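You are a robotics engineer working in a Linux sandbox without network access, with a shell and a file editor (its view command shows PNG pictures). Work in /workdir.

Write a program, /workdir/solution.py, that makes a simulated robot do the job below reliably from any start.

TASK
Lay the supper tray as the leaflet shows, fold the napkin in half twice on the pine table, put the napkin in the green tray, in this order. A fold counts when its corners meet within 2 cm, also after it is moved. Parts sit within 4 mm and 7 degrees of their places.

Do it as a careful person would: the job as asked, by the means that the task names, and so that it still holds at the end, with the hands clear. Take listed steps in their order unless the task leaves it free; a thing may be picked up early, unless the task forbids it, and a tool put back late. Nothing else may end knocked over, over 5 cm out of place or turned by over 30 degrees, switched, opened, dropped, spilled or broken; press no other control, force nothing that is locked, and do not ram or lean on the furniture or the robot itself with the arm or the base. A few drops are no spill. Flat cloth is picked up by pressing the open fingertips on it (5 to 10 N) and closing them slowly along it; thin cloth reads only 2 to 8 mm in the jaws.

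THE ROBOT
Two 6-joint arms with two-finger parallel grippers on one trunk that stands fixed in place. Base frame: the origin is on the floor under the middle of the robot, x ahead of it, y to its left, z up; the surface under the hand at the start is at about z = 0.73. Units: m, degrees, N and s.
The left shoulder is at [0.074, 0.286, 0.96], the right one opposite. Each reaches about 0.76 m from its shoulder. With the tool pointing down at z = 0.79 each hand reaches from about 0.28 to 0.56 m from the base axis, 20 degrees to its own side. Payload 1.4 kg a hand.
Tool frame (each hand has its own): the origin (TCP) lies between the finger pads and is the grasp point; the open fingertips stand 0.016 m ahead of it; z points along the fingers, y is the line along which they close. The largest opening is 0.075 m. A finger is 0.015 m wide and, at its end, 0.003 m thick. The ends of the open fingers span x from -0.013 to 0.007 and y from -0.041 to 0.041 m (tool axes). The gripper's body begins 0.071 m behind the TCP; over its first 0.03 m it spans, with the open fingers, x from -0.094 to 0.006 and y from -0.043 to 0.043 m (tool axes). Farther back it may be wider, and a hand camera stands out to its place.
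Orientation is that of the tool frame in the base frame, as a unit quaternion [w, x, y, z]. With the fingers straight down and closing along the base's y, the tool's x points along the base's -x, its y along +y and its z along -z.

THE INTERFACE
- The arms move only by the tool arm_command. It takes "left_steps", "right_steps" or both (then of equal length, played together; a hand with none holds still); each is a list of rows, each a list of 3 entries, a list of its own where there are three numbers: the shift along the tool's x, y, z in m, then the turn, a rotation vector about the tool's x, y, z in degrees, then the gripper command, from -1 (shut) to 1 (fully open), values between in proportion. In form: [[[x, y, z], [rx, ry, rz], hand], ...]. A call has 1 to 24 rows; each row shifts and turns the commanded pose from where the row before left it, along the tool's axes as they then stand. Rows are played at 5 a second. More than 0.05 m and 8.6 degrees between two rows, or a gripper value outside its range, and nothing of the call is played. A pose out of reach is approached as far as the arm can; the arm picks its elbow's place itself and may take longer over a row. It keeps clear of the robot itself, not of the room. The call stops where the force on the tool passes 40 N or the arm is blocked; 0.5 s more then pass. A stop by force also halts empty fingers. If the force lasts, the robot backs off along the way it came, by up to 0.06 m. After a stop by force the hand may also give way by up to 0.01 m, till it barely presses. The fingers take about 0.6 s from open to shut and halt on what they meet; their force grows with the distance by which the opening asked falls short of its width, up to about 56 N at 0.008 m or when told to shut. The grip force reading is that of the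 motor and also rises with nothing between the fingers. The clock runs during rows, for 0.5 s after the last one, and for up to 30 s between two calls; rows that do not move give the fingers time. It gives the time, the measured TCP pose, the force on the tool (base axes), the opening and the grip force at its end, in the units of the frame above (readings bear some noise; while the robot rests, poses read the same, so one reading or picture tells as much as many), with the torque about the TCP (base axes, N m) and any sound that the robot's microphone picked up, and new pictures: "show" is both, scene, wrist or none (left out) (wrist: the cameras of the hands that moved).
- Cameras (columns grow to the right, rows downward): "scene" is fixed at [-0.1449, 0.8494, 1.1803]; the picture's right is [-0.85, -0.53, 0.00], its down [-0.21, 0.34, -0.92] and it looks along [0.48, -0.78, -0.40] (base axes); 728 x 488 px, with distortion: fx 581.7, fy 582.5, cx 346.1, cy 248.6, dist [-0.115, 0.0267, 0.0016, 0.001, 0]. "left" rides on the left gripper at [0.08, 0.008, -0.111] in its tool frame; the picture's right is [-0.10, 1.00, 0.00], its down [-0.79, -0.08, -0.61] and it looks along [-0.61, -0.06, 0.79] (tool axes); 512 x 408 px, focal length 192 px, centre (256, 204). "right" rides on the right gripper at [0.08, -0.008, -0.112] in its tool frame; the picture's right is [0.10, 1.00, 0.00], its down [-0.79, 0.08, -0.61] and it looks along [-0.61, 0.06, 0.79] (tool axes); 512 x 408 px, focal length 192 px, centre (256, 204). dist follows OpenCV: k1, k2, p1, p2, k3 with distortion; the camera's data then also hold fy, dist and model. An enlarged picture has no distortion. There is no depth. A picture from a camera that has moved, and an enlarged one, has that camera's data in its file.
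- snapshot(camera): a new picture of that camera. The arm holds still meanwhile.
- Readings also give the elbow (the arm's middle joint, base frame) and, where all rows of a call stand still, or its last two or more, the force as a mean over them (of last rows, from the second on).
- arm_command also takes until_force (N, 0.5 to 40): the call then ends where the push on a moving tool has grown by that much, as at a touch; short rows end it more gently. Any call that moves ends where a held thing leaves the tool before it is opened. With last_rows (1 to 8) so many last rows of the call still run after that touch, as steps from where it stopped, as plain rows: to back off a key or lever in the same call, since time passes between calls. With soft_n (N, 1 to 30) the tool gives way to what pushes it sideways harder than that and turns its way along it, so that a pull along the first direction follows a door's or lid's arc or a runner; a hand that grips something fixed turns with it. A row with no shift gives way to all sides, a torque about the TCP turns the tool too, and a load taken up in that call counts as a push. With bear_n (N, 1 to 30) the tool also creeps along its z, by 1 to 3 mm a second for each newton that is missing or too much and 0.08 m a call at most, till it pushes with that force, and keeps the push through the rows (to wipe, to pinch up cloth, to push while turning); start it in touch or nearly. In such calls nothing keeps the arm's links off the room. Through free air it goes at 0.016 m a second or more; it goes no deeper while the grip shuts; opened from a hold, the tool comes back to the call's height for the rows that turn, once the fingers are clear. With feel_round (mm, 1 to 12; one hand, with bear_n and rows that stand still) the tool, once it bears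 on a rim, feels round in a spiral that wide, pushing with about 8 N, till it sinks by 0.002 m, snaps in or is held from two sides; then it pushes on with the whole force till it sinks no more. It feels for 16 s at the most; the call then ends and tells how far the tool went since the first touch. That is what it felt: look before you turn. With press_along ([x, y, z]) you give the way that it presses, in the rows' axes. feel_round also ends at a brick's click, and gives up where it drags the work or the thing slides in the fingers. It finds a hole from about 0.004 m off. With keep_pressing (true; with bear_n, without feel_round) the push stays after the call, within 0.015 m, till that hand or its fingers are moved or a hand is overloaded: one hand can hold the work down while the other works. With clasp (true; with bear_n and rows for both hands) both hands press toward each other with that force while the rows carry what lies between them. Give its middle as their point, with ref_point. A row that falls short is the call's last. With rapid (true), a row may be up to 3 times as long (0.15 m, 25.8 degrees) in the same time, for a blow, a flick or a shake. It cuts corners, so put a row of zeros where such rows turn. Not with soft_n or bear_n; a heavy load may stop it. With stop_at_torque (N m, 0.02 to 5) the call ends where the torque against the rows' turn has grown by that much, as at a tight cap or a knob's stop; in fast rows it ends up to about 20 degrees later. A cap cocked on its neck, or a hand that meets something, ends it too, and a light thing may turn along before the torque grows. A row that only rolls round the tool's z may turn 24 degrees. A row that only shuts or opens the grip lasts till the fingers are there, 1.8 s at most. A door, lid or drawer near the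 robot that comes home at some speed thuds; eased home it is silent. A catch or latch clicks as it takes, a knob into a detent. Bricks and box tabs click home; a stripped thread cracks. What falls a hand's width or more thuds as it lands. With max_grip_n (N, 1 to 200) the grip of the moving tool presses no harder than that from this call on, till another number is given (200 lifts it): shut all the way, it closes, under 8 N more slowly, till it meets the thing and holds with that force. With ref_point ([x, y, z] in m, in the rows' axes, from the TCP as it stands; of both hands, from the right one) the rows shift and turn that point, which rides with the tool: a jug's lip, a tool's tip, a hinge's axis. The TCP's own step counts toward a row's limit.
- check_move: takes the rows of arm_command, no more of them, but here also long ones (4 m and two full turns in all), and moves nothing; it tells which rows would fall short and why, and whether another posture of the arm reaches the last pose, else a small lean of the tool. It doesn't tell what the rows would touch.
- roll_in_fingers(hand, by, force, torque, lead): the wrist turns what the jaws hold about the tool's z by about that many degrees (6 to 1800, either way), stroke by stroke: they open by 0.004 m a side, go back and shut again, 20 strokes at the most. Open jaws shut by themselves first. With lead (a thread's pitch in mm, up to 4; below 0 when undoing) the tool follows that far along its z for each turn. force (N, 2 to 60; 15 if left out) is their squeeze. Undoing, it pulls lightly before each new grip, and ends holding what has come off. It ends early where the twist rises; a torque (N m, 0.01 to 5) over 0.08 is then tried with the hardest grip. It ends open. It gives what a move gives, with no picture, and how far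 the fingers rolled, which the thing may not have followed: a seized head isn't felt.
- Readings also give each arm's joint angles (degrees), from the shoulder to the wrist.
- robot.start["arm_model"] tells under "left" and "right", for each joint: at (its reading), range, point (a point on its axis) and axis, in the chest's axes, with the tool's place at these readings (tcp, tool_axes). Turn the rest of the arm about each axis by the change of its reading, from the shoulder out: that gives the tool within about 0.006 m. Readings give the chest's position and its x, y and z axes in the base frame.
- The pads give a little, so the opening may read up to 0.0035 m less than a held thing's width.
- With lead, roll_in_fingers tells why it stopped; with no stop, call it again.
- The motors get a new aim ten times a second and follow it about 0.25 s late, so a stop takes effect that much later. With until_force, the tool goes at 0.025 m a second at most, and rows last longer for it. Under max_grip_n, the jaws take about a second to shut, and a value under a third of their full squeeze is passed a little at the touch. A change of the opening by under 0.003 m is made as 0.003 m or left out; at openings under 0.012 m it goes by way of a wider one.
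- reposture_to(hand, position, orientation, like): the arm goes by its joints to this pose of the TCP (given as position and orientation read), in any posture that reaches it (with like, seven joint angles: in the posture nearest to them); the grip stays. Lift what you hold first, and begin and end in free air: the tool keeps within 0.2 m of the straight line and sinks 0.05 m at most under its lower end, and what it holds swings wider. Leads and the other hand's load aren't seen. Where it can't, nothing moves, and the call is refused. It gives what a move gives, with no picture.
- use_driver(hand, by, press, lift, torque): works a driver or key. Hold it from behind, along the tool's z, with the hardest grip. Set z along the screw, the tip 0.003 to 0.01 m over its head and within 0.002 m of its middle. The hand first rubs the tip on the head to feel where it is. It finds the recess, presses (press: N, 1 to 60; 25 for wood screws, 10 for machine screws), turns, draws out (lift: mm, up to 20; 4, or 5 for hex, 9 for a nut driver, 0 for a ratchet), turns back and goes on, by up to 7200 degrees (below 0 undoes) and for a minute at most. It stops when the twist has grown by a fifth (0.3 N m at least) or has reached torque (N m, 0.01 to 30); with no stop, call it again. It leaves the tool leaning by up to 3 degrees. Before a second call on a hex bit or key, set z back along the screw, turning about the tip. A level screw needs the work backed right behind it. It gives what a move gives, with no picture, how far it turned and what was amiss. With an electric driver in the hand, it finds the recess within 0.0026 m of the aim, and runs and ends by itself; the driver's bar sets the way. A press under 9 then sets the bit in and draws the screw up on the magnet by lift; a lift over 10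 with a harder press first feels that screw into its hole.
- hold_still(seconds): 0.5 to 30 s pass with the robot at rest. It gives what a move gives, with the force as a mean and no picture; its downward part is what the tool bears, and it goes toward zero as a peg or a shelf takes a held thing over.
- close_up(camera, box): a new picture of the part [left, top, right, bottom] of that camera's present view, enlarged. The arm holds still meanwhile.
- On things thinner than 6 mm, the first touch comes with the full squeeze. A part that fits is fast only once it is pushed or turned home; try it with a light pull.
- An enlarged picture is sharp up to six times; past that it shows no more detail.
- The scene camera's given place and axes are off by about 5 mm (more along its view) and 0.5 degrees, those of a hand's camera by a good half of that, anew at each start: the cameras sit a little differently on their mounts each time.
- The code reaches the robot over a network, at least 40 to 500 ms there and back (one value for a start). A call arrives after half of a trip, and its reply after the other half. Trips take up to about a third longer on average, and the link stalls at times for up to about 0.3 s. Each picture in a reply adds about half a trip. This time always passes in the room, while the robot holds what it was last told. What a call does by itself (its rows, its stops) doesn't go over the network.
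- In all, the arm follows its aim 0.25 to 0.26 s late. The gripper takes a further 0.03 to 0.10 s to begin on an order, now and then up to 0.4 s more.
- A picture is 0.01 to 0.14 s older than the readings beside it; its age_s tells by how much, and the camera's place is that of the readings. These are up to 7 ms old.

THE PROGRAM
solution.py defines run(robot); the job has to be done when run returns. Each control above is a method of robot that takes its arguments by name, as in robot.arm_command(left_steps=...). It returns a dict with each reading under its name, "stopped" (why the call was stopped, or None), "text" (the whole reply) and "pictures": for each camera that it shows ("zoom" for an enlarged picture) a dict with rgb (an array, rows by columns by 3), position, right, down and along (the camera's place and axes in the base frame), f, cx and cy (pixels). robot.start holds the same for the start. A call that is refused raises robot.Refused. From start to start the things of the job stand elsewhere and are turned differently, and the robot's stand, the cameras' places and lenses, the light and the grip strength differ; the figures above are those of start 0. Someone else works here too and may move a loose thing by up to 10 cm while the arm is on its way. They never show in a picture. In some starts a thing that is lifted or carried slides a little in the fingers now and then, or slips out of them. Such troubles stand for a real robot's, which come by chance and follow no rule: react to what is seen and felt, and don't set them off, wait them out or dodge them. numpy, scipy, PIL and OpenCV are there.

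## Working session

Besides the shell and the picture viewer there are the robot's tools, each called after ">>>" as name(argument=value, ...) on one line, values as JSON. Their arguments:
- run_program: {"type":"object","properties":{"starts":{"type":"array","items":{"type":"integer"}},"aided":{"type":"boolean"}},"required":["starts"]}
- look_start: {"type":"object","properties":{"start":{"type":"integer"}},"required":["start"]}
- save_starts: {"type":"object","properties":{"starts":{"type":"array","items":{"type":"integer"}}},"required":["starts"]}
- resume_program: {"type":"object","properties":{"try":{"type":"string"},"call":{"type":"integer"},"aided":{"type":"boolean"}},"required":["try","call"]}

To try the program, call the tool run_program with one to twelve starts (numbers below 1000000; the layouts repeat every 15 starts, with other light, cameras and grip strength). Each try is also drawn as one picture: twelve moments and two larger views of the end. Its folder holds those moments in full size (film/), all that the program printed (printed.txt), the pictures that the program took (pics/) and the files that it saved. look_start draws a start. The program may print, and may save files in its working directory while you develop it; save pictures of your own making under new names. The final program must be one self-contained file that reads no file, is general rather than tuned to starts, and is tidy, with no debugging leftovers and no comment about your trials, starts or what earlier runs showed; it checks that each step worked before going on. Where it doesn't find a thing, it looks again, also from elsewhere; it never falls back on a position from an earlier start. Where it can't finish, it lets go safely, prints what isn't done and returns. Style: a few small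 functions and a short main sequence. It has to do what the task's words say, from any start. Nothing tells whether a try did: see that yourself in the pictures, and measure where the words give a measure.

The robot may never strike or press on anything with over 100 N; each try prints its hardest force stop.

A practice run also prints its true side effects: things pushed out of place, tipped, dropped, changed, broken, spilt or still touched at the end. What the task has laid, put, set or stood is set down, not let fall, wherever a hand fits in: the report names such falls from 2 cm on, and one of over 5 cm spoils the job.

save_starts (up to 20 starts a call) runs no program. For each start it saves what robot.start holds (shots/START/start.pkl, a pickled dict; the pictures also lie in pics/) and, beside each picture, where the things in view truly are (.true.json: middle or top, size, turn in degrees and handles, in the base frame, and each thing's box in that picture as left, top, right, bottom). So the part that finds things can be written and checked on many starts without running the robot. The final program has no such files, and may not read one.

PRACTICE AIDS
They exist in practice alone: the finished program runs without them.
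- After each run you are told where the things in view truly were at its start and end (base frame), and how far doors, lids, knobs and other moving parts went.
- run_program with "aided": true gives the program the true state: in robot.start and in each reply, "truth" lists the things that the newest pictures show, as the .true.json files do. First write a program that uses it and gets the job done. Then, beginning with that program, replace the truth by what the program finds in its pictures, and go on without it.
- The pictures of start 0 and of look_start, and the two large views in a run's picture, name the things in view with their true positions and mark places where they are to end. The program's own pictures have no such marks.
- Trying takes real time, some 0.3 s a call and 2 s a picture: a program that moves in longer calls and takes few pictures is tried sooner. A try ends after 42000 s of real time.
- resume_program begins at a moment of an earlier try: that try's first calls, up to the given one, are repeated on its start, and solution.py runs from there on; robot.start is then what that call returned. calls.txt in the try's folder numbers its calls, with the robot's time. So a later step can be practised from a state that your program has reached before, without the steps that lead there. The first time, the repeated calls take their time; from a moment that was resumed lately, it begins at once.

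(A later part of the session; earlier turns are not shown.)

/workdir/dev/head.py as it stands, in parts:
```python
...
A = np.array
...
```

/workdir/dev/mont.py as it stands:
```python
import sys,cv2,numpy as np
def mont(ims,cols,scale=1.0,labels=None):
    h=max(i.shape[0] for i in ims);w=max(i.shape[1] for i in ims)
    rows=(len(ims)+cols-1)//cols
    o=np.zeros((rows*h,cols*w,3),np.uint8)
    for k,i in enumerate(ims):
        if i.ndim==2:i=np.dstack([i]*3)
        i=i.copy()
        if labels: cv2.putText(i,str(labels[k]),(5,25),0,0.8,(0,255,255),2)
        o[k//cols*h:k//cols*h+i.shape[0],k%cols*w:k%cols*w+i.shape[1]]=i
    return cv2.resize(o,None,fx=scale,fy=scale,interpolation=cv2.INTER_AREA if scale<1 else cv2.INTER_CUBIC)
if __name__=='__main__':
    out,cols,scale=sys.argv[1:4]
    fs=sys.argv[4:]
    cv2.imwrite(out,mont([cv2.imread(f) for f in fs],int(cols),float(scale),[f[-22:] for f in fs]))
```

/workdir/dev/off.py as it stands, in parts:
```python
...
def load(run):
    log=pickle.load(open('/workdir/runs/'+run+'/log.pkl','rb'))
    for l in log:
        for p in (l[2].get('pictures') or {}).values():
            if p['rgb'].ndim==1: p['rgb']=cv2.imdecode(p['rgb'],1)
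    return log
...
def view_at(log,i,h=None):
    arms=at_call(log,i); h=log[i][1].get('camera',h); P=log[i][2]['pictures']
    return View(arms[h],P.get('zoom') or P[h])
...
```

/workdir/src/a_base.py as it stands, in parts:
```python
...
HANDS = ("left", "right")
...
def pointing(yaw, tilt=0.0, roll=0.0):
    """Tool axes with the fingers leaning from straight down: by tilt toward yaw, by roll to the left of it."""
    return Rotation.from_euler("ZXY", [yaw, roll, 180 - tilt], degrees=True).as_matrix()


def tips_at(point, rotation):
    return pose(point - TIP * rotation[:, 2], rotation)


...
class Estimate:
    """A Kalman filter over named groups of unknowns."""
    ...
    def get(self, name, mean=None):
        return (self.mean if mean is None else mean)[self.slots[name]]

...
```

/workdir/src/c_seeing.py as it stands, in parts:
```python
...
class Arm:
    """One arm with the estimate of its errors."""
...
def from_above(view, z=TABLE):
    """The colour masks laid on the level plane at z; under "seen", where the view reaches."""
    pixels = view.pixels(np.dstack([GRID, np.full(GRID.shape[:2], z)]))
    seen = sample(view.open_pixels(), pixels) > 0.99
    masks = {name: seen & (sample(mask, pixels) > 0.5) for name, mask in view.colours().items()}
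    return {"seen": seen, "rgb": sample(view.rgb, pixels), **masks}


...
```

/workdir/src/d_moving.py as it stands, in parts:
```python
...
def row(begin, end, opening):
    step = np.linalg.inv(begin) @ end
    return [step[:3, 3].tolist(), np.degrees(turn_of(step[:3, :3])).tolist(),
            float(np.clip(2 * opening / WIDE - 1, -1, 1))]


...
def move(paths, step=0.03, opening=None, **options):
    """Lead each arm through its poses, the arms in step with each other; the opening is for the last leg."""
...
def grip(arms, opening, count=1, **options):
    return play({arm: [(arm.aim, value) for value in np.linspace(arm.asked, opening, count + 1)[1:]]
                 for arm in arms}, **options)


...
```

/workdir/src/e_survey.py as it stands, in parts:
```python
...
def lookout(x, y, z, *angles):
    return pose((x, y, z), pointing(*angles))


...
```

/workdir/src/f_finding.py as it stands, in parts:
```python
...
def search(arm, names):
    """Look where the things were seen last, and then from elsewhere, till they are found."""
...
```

```bash
cd /workdir; cat > dev/e20.py <<'E'
def main(r):
    import re
    est=Estimate(); arms=[Arm(r,h,est) for h in HANDS]; r.arms=arms; left,right=arms
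    move({left:[lookout(.33,.4,.93,0)],right:[lookout(.33,-.15,.9,45)]})
    def lim(y,yaw,tilt,roll,o,z=.746):
        R=pointing(yaw,tilt,roll); P=[right.aim,tips_at(A([.32,y,z]),R),tips_at(A([.14,y,z]),R)]
        t=r.r.check_move(right_steps=[row(a,b,o) for a,b in zip(P,P[1:])])['text']
        m=re.search(r'\(row (\d): (.*?); short by ([\d.]+) m and ([\d.]+)',t)
        return 'ok' if not m else '%d%s%s'%(140+1e3*float(m[3]),'' if m[1]=='2' else '!','' if 'body' in m[2] else '('+m[2][:12]+')')
    for y in (-.4,-.3,-.1,.07):
        print('y',y,[lim(y,90,0,0,o,z) for o in (.018,.075) for z in(.746,.80)])
    for yaw in (0,45,75,90,101,115):
        print('yaw',yaw,[[lim(-.1,yaw,t,ro,.018) for ro in (0,15,30)] for t in (-30,-15,0)])
    grip([right],.018,3)
    print('closed',[lim(-.1,90,0,ro,o) for o in (.018,.075) for ro in (0,15,30)])
    print('closed',[[lim(y,yaw,0,ro,.018) for ro in (0,15,30)] for y,yaw in ((-.1,101),(.07,114))])
E
python3 dev/build.py e20.py
```

```text
1695 lines
```

>>> run_program(starts=[132], aided=true)

```text
start 132: the program ran to its end; ended at 33 s after 84 calls; force stops 0; side effects: none; picture: runs/031_start132/film.png
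truly, at the start (base frame, m): rice bowl middle [0.494, -0.279, 0.757], turned 98.0 degrees; relish dish middle [0.625, -0.34, 0.743], turned -23.0 degrees; tea cup middle [0.429, -0.463, 0.759], turned -127.0 degrees; long chopstick middle [0.204, -0.093, 0.747], turned 101.0 degrees; long chopstick middle [0.241, -0.086, 0.747], turned 101.0 degrees; napkin middle [0.46, -0.045, 0.733], its own corners [[0.608, -0.227, 0.731], [0.638, 0.094, 0.731], [0.33, 0.125, 0.761], [0.288, -0.188, 0.731]], 100% lying open; pine table top [0.548, -0.11, 0.73], turned 90.0 degrees; basket top [0.413, 0.203, 0.735], turned -70.0 degrees; chopstick stand middle [0.222, -0.09, 0.736], turned -79.0 degrees; supper tray middle [0.283, -0.385, 0.742], turned -90.0 degrees; green tray middle [0.413, 0.203, 0.745], turned -70.0 degrees
truly, at the end (base frame, m): rice bowl middle [0.494, -0.279, 0.757], turned 98.0 degrees; relish dish middle [0.625, -0.34, 0.743], turned -23.0 degrees; tea cup middle [0.429, -0.463, 0.759], turned -127.0 degrees; long chopstick middle [0.204, -0.093, 0.747], turned 101.0 degrees; long chopstick middle [0.241, -0.086, 0.747], turned 101.0 degrees; napkin middle [0.46, -0.045, 0.733], its own corners [[0.608, -0.227, 0.731], [0.638, 0.094, 0.731], [0.33, 0.125, 0.761], [0.288, -0.188, 0.731]], 100% lying open; pine table top [0.548, -0.11, 0.73], turned 90.0 degrees; basket top [0.413, 0.203, 0.735], turned -70.0 degrees; chopstick stand middle [0.222, -0.09, 0.736], turned -79.0 degrees; green tray middle [0.413, 0.203, 0.745], turned -70.0 degrees; supper tray middle [0.283, -0.385, 0.742], turned -90.0 degrees
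```

```bash
cd /workdir; grep -v '^#' runs/031_start132/out.txt
```

```text
y -0.4 ['229', '223', '229', '223']
y -0.3 ['229', '223', '229', '223']
y -0.1 ['229', '223', '229', '223']
y 0.07 ['229', '223', '229', '223']
yaw 0 [['144', '151', '155'], ['158', '161', '214'], ['172', '248', '264']]
yaw 45 [['189', '182', '150!(joint 4 at i)'], ['200', '189', '180'], ['213', '199', '187']]
yaw 75 [['219', '200', '162!(joint 4 at i)'], ['222', '203', '189'], ['228', '208', '191']]
yaw 90 [['228', '217', '159!(joint 4 at i)'], ['229', '215', '198'], ['229', '208', '191']]
yaw 101 [['243', '237', '152!(joint 4 at i)'], ['247', '233', '217'], ['244', '224', '202']]
yaw 115 [['258', '260', '254'], ['268', '254', '238'], ['261', '241', '220']]
closed ['208', '183', '164', '208', '183', '164']
closed [['223', '200', '177'], ['240', '217', '209!(joint 4 at i)']]
wall 65.39515280723572 cpu 0.29363905999999995
```

```bash
cd /workdir/dev
for s in 111 115 107 124; do awk '/^#/{c=$1} /corners/{l=c" "$0} /napkin seen/{m=$0} /leaflet|  stand/{print} /out of reach|caught/{print l; print m; exit}' ../runs/030_start$s/out.txt; done
cat > t35.py <<'E'
from off import *
VERB[0]=False
ims=[]
for run,i in (('111',0),('115',0),('107',0),('124',0)):
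    log=load('030_start'+run); c=None
    for l in open(f'/workdir/runs/030_start{run}/out.txt'):
        if l[0]=='#': c=int(l.split()[0][1:])
        if 'out of reach' in l or 'caught' in l: break
    for h in HANDS:
        v=view_at(log,c,h); m=from_above(v); im=np.uint8(np.clip(m['rgb'][...,::-1]*m['seen'][...,None],0,255))[::-1,::-1][40:,40:560]
        ims.append(im)
cv2.imwrite('m1.jpg',mont(ims,4,.9,['']*8))
E
python3 t35.py
```

```text
   stand [ 0.49   0.308 -0.02   4.   ]
   leaflet [ 0.577  0.796 -0.112  2.   ]
#107    corners [[605, 105], [379, 119], [389, -125], [607, -133]] [1, 1, 1, 1]
  napkin seen [[0.608, -0.142, 0.731], [0.602, 0.091, 0.731], [0.378, 0.108, 0.731], [0.386, -0.133, 0.731]] 0.766 0.55
   stand [ 0.371  0.358 -0.074  4.   ]
   leaflet [ 0.622  0.76  -0.154  0.   ]
#105    corners [[697, 113], [391, 137], [359, -179], [667, -215]] [1, 0, 1, 1]
  napkin seen [[0.669, -0.227, 0.731], [0.698, 0.095, 0.731], [0.385, 0.123, 0.751], [0.356, -0.188, 0.741]] 0.768 1.0
   stand [ 0.492  0.288 -0.04  12.   ]
   leaflet [ 0.497  0.698 -0.16  16.   ]
#208    corners [[623, 141], [311, 115], [363, -193], [647, -179]] [1, 1, 1, 1]
  napkin seen [[0.654, -0.182, 0.731], [0.622, 0.136, 0.731], [0.314, 0.111, 0.731], [0.361, -0.197, 0.731]] 0.746 0.96
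   stand [ 0.496  0.334 -0.054 24.   ]
   leaflet [  0.611   0.794  -0.084 -10.   ]
#111    corners [[723, 163], [421, 169], [327, -183], [577, -195]] [1, 0, 1, 1]
  napkin seen [[0.735, -0.165, 0.731], [0.727, 0.156, 0.731], [0.426, 0.169, 0.735], [0.412, -0.153, 0.731]] 0.747 1.0
```

View /workdir/dev/m1.jpg

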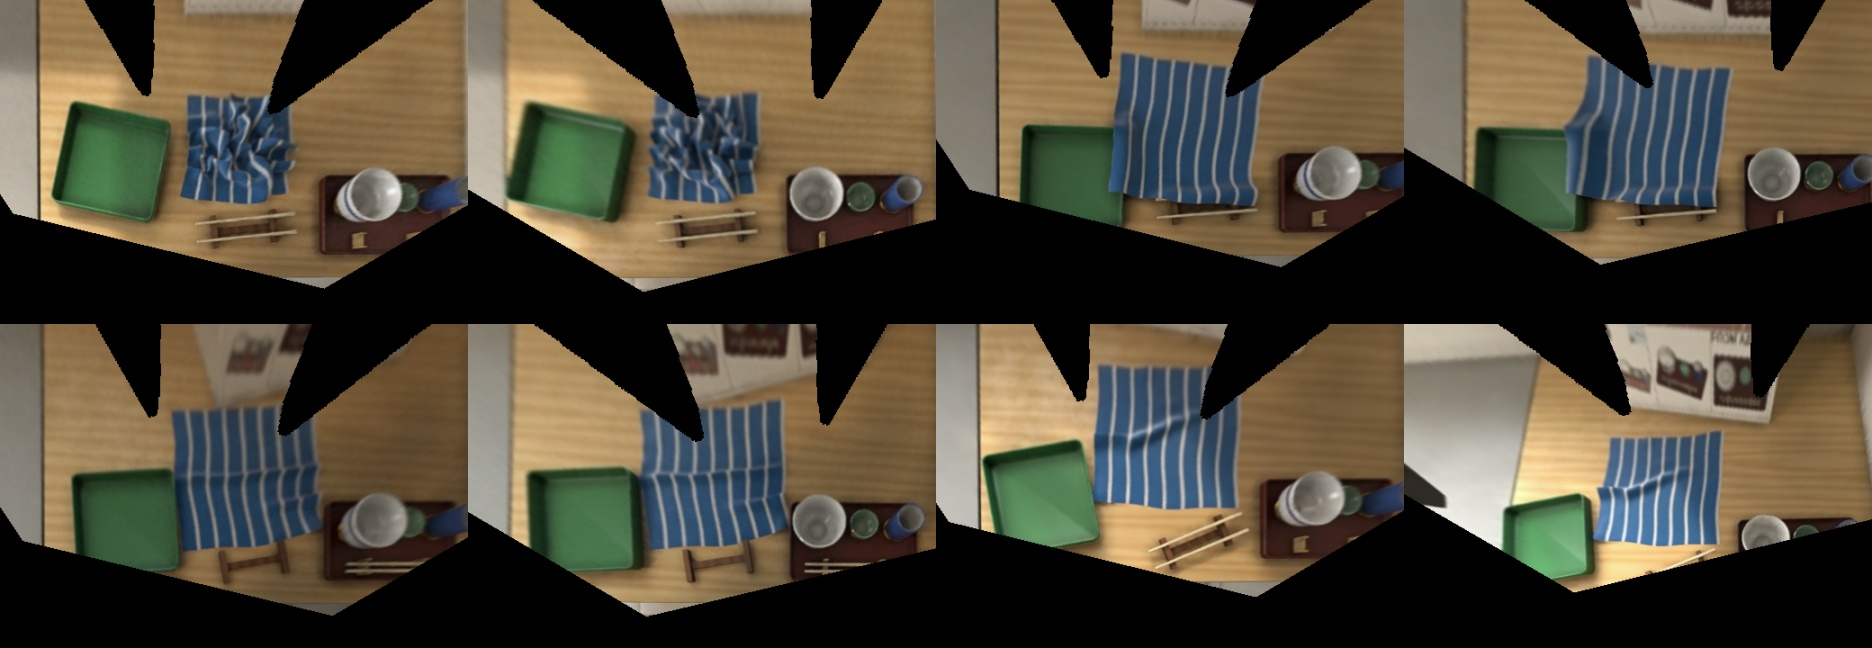

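```bash
cd /workdir; sed -n '/^#100 /,/^#135 /p' runs/030_start124/out.txt | cut -c1-190 | grep -v steer
```

```text
#100 t=154.8   r8 [ 0.413 -0.437  0.84 ] F[0.0, -0.3, -0.5] o=66.0 g=0
#101 snapshot {'camera': 'right'}
   fit r tray 65 58 58 0.31 arm [ 0.5 -0.1 -1.4] [-0.1  0.   0. ] at [ 0.3825 -0.3352  0.73  ] [-0.   0.   0.4]
#102 close_up {'camera': 'right', 'box': [199, 57, 316, 186]}
   fit r tea cup 76 76 74 0.09 arm [-0.1  0.   0.1] [-0.  0. -0.] at [ 0.4145 -0.4299  0.7332] [-0.6  0.1  0.4]
   off tea cup [ 1.3 -0.9 -1.9] 0.6
   way 0 0.5 0.0 0.012
#104 t=158.8   r3 [ 0.412 -0.436  0.888] F[-0.7, 0.5, -0.8] o=74.9 g=0
#105 t=161.4 {'show': 'wrist'}  l8 [0.367 0.112 1.03 ] F[-1.7, 2.8, -1.3] o=74.9 g=0 r8 [ 0.36  -0.171  1.04 ] F[0.8, 0.4, 0.0] o=74.9 g=0
   fit r tray 67 64 64 0.12 arm [-0.1 -1.3  1.2] [-0.4 -0.  -0.1] at [ 0.3825 -0.3352  0.73  ] [-0.   0.   0.4]
   fit r green tray 39 39 39 0.12 arm [-0.2  0.   0. ] [-0.   0.   0.1] at [0.4171 0.2751 0.73  ] [ 0.   0.  10.2]
   fit l green tray 72 72 72 0.12 arm [-0.2  0.3 -0.5] [-0.  0.  0.] at [0.4171 0.275  0.73  ] [ 0.   0.  10.2]
   fit l tray 67 65 65 0.12 arm [-0.6  0.2  0.7] [-0.1  0.  -0.1] at [ 0.3825 -0.3352  0.73  ] [-0.   0.   0.4]
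   corners [[745, 147], [423, 171], [403, -153], [719, -175]] [1, 0, 1, 1]
  napkin seen [[0.726, -0.18, 0.731], [0.748, 0.142, 0.731], [0.426, 0.169, 0.735], [0.405, -0.153, 0.731]] 0.738 1.0
   NOTE spread [-5. -1.  8.] gain 18 slack 0 [0, 2]
   reaching left 4 1
   reaching right 2 1
#106 t=167.0 {'show': 'wrist'}  l13 [0.641 0.078 0.804] F[-1.6, 0.3, 0.0] o=13.9 g=0 r13 [ 0.62  -0.119  0.807] F[3.9, 1.3, -1.6] o=29.8 g=0
#107 t=168.9 {'max_grip_n': 200}  l2 [0.64  0.078 0.778] F[-3.4, 2.2, -0.1] o=13.9 g=0 r2 [ 0.62  -0.12   0.784] F[0.4, 0.0, 0.8] o=15.1 g=0
#108 t=171.6   l6 [0.642 0.078 0.755] F[-1.5, 0.7, 4.7] o=13.9 g=0 r6 [ 0.62  -0.119  0.759] F[-0.1, 1.4, 5.0] o=14.2 g=0
   drift press [ 1.  -1.2  3.6][-0.1 -0.   0. ] [1.3 1.5 2.7][ 0.3 -0.2  0. ]
#109 t=173.5   l5 [0.627 0.084 0.756] F[4.6, -2.0, 4.1] o=13.9 g=1 r5 [ 0.631 -0.113  0.759] F[-6.3, -1.2, 6.6] o=14.2 g=0
   drift ease [ 9.8 -6.1  3.5][-1.  -2.3 -0.1] [-5.5 -3.2  2.9][-0.   1.2  0.1]
#110 t=175.5   l5 [0.614 0.089 0.794] F[0.5, -0.2, -0.7] o=13.9 g=0 r5 [ 0.634 -0.112  0.804] F[-2.1, -1.5, -0.6] o=14.4 g=0
#111 t=178.5 {'show': 'wrist'}  l10 [0.368 0.112 1.024] F[-1.5, 1.5, -2.5] o=74.9 g=0 r10 [ 0.364 -0.17   1.043] F[-1.8, -0.7, 0.5] o=74.9 g=0
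   find tray [  0.119   0.726  -0.19  -16.   ]
   fit l green tray 73 73 73 0.11 arm [-0.2  0.6 -0.8] [-0.  0. -0.] at [0.417  0.2747 0.73  ] [ 0.   0.  10.2]
   fit l tray 62 61 61 0.12 arm [-0.1  0.1  0.2] [-0. -0.  0.] at [ 0.3825 -0.3352  0.73  ] [-0.   0.   0.4]
   corners [[723, 163], [421, 169], [327, -183], [577, -195]] [1, 0, 1, 1]
  napkin seen [[0.735, -0.165, 0.731], [0.727, 0.156, 0.731], [0.426, 0.169, 0.735], [0.412, -0.153, 0.731]] 0.747 1.0
   NOTE caught
   reaching left 0 1
   reaching right 0 1
#112 t=183.7 {'show': 'wrist'}  l13 [0.423 0.308 0.801] F[-0.2, 0.3, 0.6] o=13.9 g=0 r13 [0.415 0.074 0.801] F[0.0, -0.3, 0.0] o=13.7 g=0
   fit l green tray 62 62 62 0.12 arm [ 2.4 -0.6  0.4] [-0.  -0.1  0. ] at [0.4164 0.2747 0.73  ] [ 0.   0.  10.3]
#113 t=185.5 {'max_grip_n': 200}  l2 [0.421 0.309 0.773] F[0.0, -0.1, 1.9] o=13.9 g=0 r2 [0.416 0.075 0.774] F[0.4, 1.3, 0.4] o=13.7 g=0
#114 t=187.8   l6 [0.42  0.309 0.752] F[-0.5, 0.5, 17.8] o=13.9 g=0 r6 [0.415 0.078 0.755] F[0.9, -0.6, 21.8] o=13.4 g=0
   drift press [-0.9 -0.1  2.9][0.3 0.4 0.2] [-1.3  1.9  2.1][0.2 0.3 0.2]
#115 t=189.9   l6 [0.42  0.316 0.754] F[-0.2, -5.8, 16.9] o=13.2 g=0 r6 [0.416 0.072 0.757] F[0.5, 2.9, 17.4] o=13.2 g=0
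   drift ease [ -0.2 -27.6   3.1][-6.1 -0.1 -0.9] [-1.9 23.7  2.4][ 4.3 -0.6  1. ]
#116 t=191.9   l5 [0.419 0.341 0.797] F[0.8, 0.1, -1.0] o=13.9 g=0 r5 [0.412 0.049 0.792] F[0.4, -0.1, -0.7] o=13.7 g=0
#117 t=194.6 {'show': 'wrist'}  l9 [0.366 0.118 1.028] F[-2.7, 1.5, -1.6] o=74.9 g=0 r9 [ 0.363 -0.163  1.029] F[-0.5, 0.4, 0.3] o=74.6 g=0
   fit r tray 51 50 49 0.12 arm [ 0.2 -0.2  0.5] [-0.2 -0.   0.1] at [ 0.3825 -0.3353  0.73  ] [-0.   0.   0.5]
   fit r green tray 42 42 42 0.01 arm [-0. -0.  0.] [ 0. -0.  0.] at [0.4207 0.2789 0.73  ] [0.  0.  9.6]
   fit l green tray 73 73 73 0.11 arm [ 0.5  0.3 -0.2] [-0.  -0.1 -0.1] at [0.4178 0.2746 0.73  ] [ 0.   0.  10.3]
   fit l tray 67 65 65 0.12 arm [-0.5 -0.3  0.4] [-0.1  0.1 -0.1] at [ 0.3825 -0.3353  0.73  ] [-0.   0.   0.5]
   corners [[721, 165], [423, 169], [409, -153], [723, -163]] [1, 0, 1, 1]
  napkin seen [[0.735, -0.165, 0.731], [0.727, 0.156, 0.731], [0.426, 0.169, 0.735], [0.412, -0.153, 0.731]] 0.746 1.0
   NOTE caught
   reaching left 0 1
   reaching right 0 1
#118 t=199.4 {'show': 'wrist'}  l12 [0.423 0.308 0.802] F[0.2, 0.4, 0.5] o=14.4 g=0 r12 [0.424 0.074 0.808] F[-0.6, 0.8, 1.3] o=14.2 g=0
   fit l green tray 62 62 62 0.1 arm [ 1.2 -0.   0.3] [-0.  0.  0.] at [0.4161 0.2739 0.73  ] [ 0.   0.  10.3]
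#119 t=201.3 {'max_grip_n': 200}  l2 [0.423 0.309 0.774] F[1.3, -0.5, 0.3] o=14.4 g=0 r2 [0.423 0.074 0.777] F[-2.6, -3.9, -0.2] o=14.2 g=0
#120 t=203.5   l6 [0.421 0.309 0.752] F[-1.9, -1.3, 16.5] o=14.2 g=0 r6 [0.42  0.077 0.756] F[-0.7, -1.7, 17.6] o=13.9 g=0
   drift press [0.7 0.8 3. ][ 0.3 -0.1  0. ] [-1.1  1.6  2.3][0.2 0.2 0.1]
#121 t=205.7   l6 [0.421 0.316 0.754] F[-0.9, -4.7, 19.3] o=13.4 g=0 r6 [0.421 0.071 0.757] F[-0.4, 2.9, 14.0] o=13.9 g=0
   drift ease [  2.3 -27.4   2.9][-6.1 -0.6 -1.1] [-1.4 22.5  2.2][ 3.9 -0.5  1.1]
#122 t=207.7   l5 [0.42  0.34  0.798] F[0.4, 0.4, -1.7] o=14.4 g=0 r5 [0.42  0.049 0.797] F[-1.0, -0.7, -0.7] o=14.2 g=0
#123 t=210.6 {'show': 'wrist'}  l9 [0.369 0.118 1.03 ] F[1.5, -1.7, 1.1] o=74.9 g=0 r9 [ 0.362 -0.164  1.033] F[-2.0, 0.1, -1.7] o=74.9 g=0
   fit r tray 51 49 49 0.11 arm [ 0.1 -0.5  0.2] [-0.1 -0.   0.1] at [ 0.3825 -0.3353  0.73  ] [-0.   0.   0.5]
   fit r green tray 42 42 42 0.01 arm [-0. -0.  0.] [ 0. -0.  0.] at [0.419 0.277 0.73 ] [0.  0.  9.7]
   fit l green tray 72 72 72 0.11 arm [ 0.2  0.2 -0. ] [ 0.  -0.1 -0.1] at [0.4176 0.2748 0.73  ] [ 0.   0.  10.3]
   fit l tray 63 61 61 0.12 arm [-0.5 -0.3 -0.1] [ 0.   0.1 -0.1] at [ 0.3825 -0.3353  0.73  ] [-0.   0.   0.5]
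   corners [[721, 165], [421, 169], [409, -151], [727, -161]] [1, 0, 1, 1]
  napkin seen [[0.735, -0.165, 0.731], [0.727, 0.156, 0.731], [0.426, 0.169, 0.735], [0.412, -0.153, 0.731]] 0.745 1.0
   NOTE caught
   reaching left 0 1
   reaching right 0 1
#124 t=215.6 {'show': 'wrist'}  l12 [0.424 0.31  0.802] F[-1.6, 0.2, -0.5] o=14.4 g=0 r12 [0.426 0.075 0.808] F[0.0, 0.3, -0.5] o=14.2 g=0
   fit l green tray 61 61 61 0.1 arm [1.1 0.7 0.5] [-0. -0.  0.] at [0.4159 0.2744 0.73  ] [ 0.   0.  10.2]
#125 t=217.4 {'max_grip_n': 200}  l2 [0.423 0.31  0.774] F[0.8, 1.1, 0.4] o=14.4 g=0 r2 [0.425 0.075 0.778] F[-1.3, -0.8, 1.0] o=14.2 g=0
#126 t=219.6   l6 [0.422 0.31  0.752] F[-1.4, -0.1, 17.1] o=14.4 g=0 r6 [0.423 0.077 0.756] F[-1.1, -0.8, 16.8] o=14.2 g=0
   drift press [1.  0.8 2.7][0.1 0.2 0.1] [0.4 1.8 2.4][ 0.3  0.3 -0. ]
#127 t=221.8   l6 [0.421 0.318 0.754] F[1.4, -5.4, 17.0] o=13.7 g=0 r6 [0.424 0.071 0.758] F[0.5, 5.1, 14.7] o=13.9 g=0
   drift ease [  2.  -26.    3.3][-6.1 -0.3 -1. ] [ 0.1 22.9  2.7][ 4.  -0.9  0.8]
#128 t=223.9   l5 [0.42  0.34  0.798] F[-0.4, 0.6, -1.9] o=14.4 g=0 r5 [0.422 0.05  0.799] F[0.2, -0.2, -1.6] o=14.2 g=0
#129 t=226.7 {'show': 'wrist'}  l9 [0.369 0.117 1.029] F[-2.1, 0.8, -1.6] o=74.9 g=0 r9 [ 0.363 -0.163  1.033] F[0.0, 0.7, -1.1] o=74.9 g=0
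   fit r tray 51 51 50 0.12 arm [ 0.1 -0.6  0.5] [-0.2 -0.   0.1] at [ 0.3825 -0.3353  0.73  ] [-0.   0.   0.5]
   fit r green tray 42 42 42 0.01 arm [-0. -0.  0.] [ 0. -0.  0.] at [0.4196 0.2792 0.73  ] [0.  0.  9.6]
   fit l green tray 72 72 72 0.11 arm [ 0.5  0.3 -0. ] [ 0.  -0.1 -0.1] at [0.4169 0.2751 0.73  ] [ 0.   0.  10.1]
   fit l tray 62 62 62 0.02 arm [-0.1 -0.1  0.2] [-0.   0.   0.1] at [ 0.3825 -0.3353  0.73  ] [-0.   0.   0.5]
   corners [[723, 163], [421, 169], [409, -153], [723, -163]] [1, 0, 1, 1]
  napkin seen [[0.734, -0.165, 0.731], [0.727, 0.156, 0.731], [0.426, 0.17, 0.735], [0.411, -0.153, 0.731]] 0.746 1.0
   NOTE caught
   reaching left 0 1
   reaching right 0 1
#130 t=231.6 {'show': 'wrist'}  l12 [0.422 0.312 0.802] F[0.3, -0.9, -0.3] o=13.7 g=0 r12 [0.425 0.074 0.807] F[0.0, -0.4, 0.2] o=14.2 g=0
   fit l green tray 62 62 62 0.1 arm [ 0.6 -0.2  0.2] [-0.   0.1 -0. ] at [0.4159 0.2749 0.73  ] [ 0.   0.  10.3]
#131 t=233.6 {'max_grip_n': 200}  l2 [0.422 0.311 0.775] F[-0.7, 0.2, -0.1] o=13.7 g=0 r2 [0.424 0.075 0.778] F[-2.5, -3.3, 0.8] o=14.2 g=0
#132 t=236.0   l6 [0.421 0.312 0.752] F[-1.3, 0.4, 16.4] o=13.7 g=0 r6 [0.424 0.077 0.756] F[0.9, 0.2, 18.0] o=14.2 g=0
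   drift press [1.1 2.2 2.5][0.1 0.1 0.1] [2.1 1.8 2.8][ 0.5 -0.1 -0.1]
#133 t=238.2   l6 [0.421 0.319 0.754] F[-1.4, -5.6, 17.8] o=13.0 g=0 r6 [0.424 0.072 0.758] F[0.0, 4.9, 14.7] o=13.9 g=0
   drift ease [  2.2 -25.3   2.8][-6.  -0.5 -1.3] [ 0.3 23.6  2.6][ 4.1 -0.9  0.9]
#134 t=240.3   l5 [0.419 0.343 0.798] F[1.2, 0.3, -1.4] o=13.7 g=0 r5 [0.422 0.049 0.798] F[-1.9, -2.2, 0.6] o=14.2 g=0
#135 t=243.0 {'show': 'wrist'}  l9 [0.367 0.119 1.028] F[-1.6, 0.6, -1.1] o=74.9 g=0 r9 [ 0.364 -0.163  1.034] F[-0.7, 1.1, -1.3] o=74.4 g=0
```

```bash
cd /workdir
for s in 106 108 112 114 118 132; do grep -B5 -h 'drift shut' runs/030_start$s/out.txt | grep -v close_up | cut -c1-110; done; cat > dev/t36.py <<'E'
import pickle,numpy as np
log=pickle.load(open('/workdir/runs/030_start124/log.pkl','rb'))
for i in (110,111,117): print(i,log[i][2]['right_joint angles'],[p.get('age_s') for p in log[i][2]['pictures'].values()])
log=pickle.load(open('/workdir/runs/030_start118/log.pkl','rb'))
print(np.round([r[0] for r in log[174][1]['left_steps']],4), log[174][2]['text'][:700])
E
python3 dev/t36.py
```

```text
   drift press [1.4 2.  1. ][0.2 0.1 0.4]
#490 t=492.9   l6 [ 0.494 -0.16   0.761] F[-2.8, 2.6, 1.0] o=40.0 g=0
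   drift under [ 2.1 -3.4  1.5][-0.1 -0.2  0.4]
#492 t=495.1   l6 [ 0.493 -0.15   0.755] F[0.6, -1.2, 1.7] o=2.2 g=60
   drift shut [ 1.6 -7.9  8.2][-1.9 -0.3 -0.4]
   drift press [1.3 1.7 0.3][0.3 0.2 0.1]
#310 t=367.6   l6 [ 0.496 -0.158  0.763] F[-2.0, 1.8, 0.6] o=39.9 g=0
   drift under [ 1.1 -2.8  1.4][-0.1 -0.4  0. ]
#312 t=370.3   l6 [ 0.496 -0.147  0.752] F[0.9, -0.3, 1.3] o=8.1 g=60
   drift shut [-0.  -5.8  4. ][-1.  -0.4 -0.4]
   drift press [0.6 2.7 1.5][ 0.2 -0.1  0. ]
#263 t=358.2   l6 [ 0.571 -0.101  0.768] F[-4.3, 2.4, 1.3] o=40.0 g=0
   drift under [ 0.7 -0.1  1. ][ 0.2  0.  -0. ]
#265 t=360.5   l6 [ 0.572 -0.093  0.763] F[3.0, -3.1, -1.2] o=2.5 g=50
   drift shut [ 2.4 -7.4  9.1][-1.8 -1.2 -0.6]
   drift press [-1.2 -0.3  0.6][ 0.2  0.1 -0. ]
#255 t=350.6   l6 [ 0.57  -0.119  0.757] F[-3.9, 3.7, 0.3] o=39.8 g=0
   drift under [-1.3 -4.4  0.4][-0.3  0.  -0.2]
#257 t=352.6   l6 [ 0.57  -0.106  0.746] F[-3.6, 2.1, 1.3] o=7.9 g=43
   drift shut [-0.9 -5.8  2.9][-0.8 -0.3 -0.2]
   drift press [0.1 1.  0.5][0.1 0.2 0.1]
#172 t=256.9   l6 [ 0.497 -0.158  0.763] F[-4.0, 3.7, 1.7] o=40.0 g=0
   drift under [ 1.8 -2.   1.4][ 0.  -0.4  0.1]
#174 t=259.0   l6 [ 0.499 -0.15   0.759] F[3.2, -3.4, 1.3] o=2.2 g=56
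   drift shut [ 2.7 -8.7 10.9][-2.5 -0.8 -0.4]
   drift press [-1.9 -0.1 -0.6][ 0.2  0.3 -0.2]
#526 t=449.7   l6 [ 0.492 -0.15   0.764] F[-2.8, 0.9, 1.4] o=40.0 g=0
   drift under [ 0.6 -3.2  1.4][-0.2 -0.1  0. ]
#528 t=452.4   l6 [ 0.494 -0.14   0.762] F[4.2, -3.3, 0.2] o=2.3 g=51
   drift shut [ 2.  -8.4 12.3][-2.1 -1.  -0.6]
110 [17.7, 70.7, 0.0, 36.3, 42.7, 89.2, 2.7] []
111 [22.4, 4.4, 0.0, 85.7, 69.4, 92.4, 16.2] [0.023, 0.035]
117 [23.6, 5.2, 0.0, 87.8, 67.5, 93.0, 16.9] [0.024, 0.035]
[[-0.0015  0.005  -0.0041]
 [ 0.0001  0.0034  0.    ]
 [ 0.0001  0.0034  0.    ]
 [ 0.0001  0.0034  0.    ]
 [ 0.0001  0.0034  0.    ]
 [ 0.0001  0.0034  0.    ]] t: 259.0
left_position: [0.4991, -0.1497, 0.759]
left_orientation: [0.11, 0.015, 0.92, -0.375]
left_force: [3.2, -3.4, 1.3]
left_wrist_torque: [-0.04, 0.01, 0.03]
left_opening: 0.0022
left_grip_force: 56.1
left_joint angles: [36.4, 75.3, 0.0, 48.4, 17.2, 63.6, 44.1]
left_elbow: [0.282, 0.137, 1.027]
right_position: [0.3256, -0.3545, 0.9286]
right_orientation: [0.042, -0.201, 0.979, 0.001]
right_force: [-0.5, 1.0, -0.1]
right_wrist_torque: [0.01, 0.02, 0.01]
right_opening: 0.075
right_grip_force: 0.2
right_joint angles: [-7.8, 4.9, 0.0, 110.6, 60.0, 88.4, -30.9]
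right_elbow: [0.1019, -0.3059, 1.2231]
left joints allow a turn about the tool's z of: [160.0, -70.0]
chest position: [0.0, -0.0001,
```

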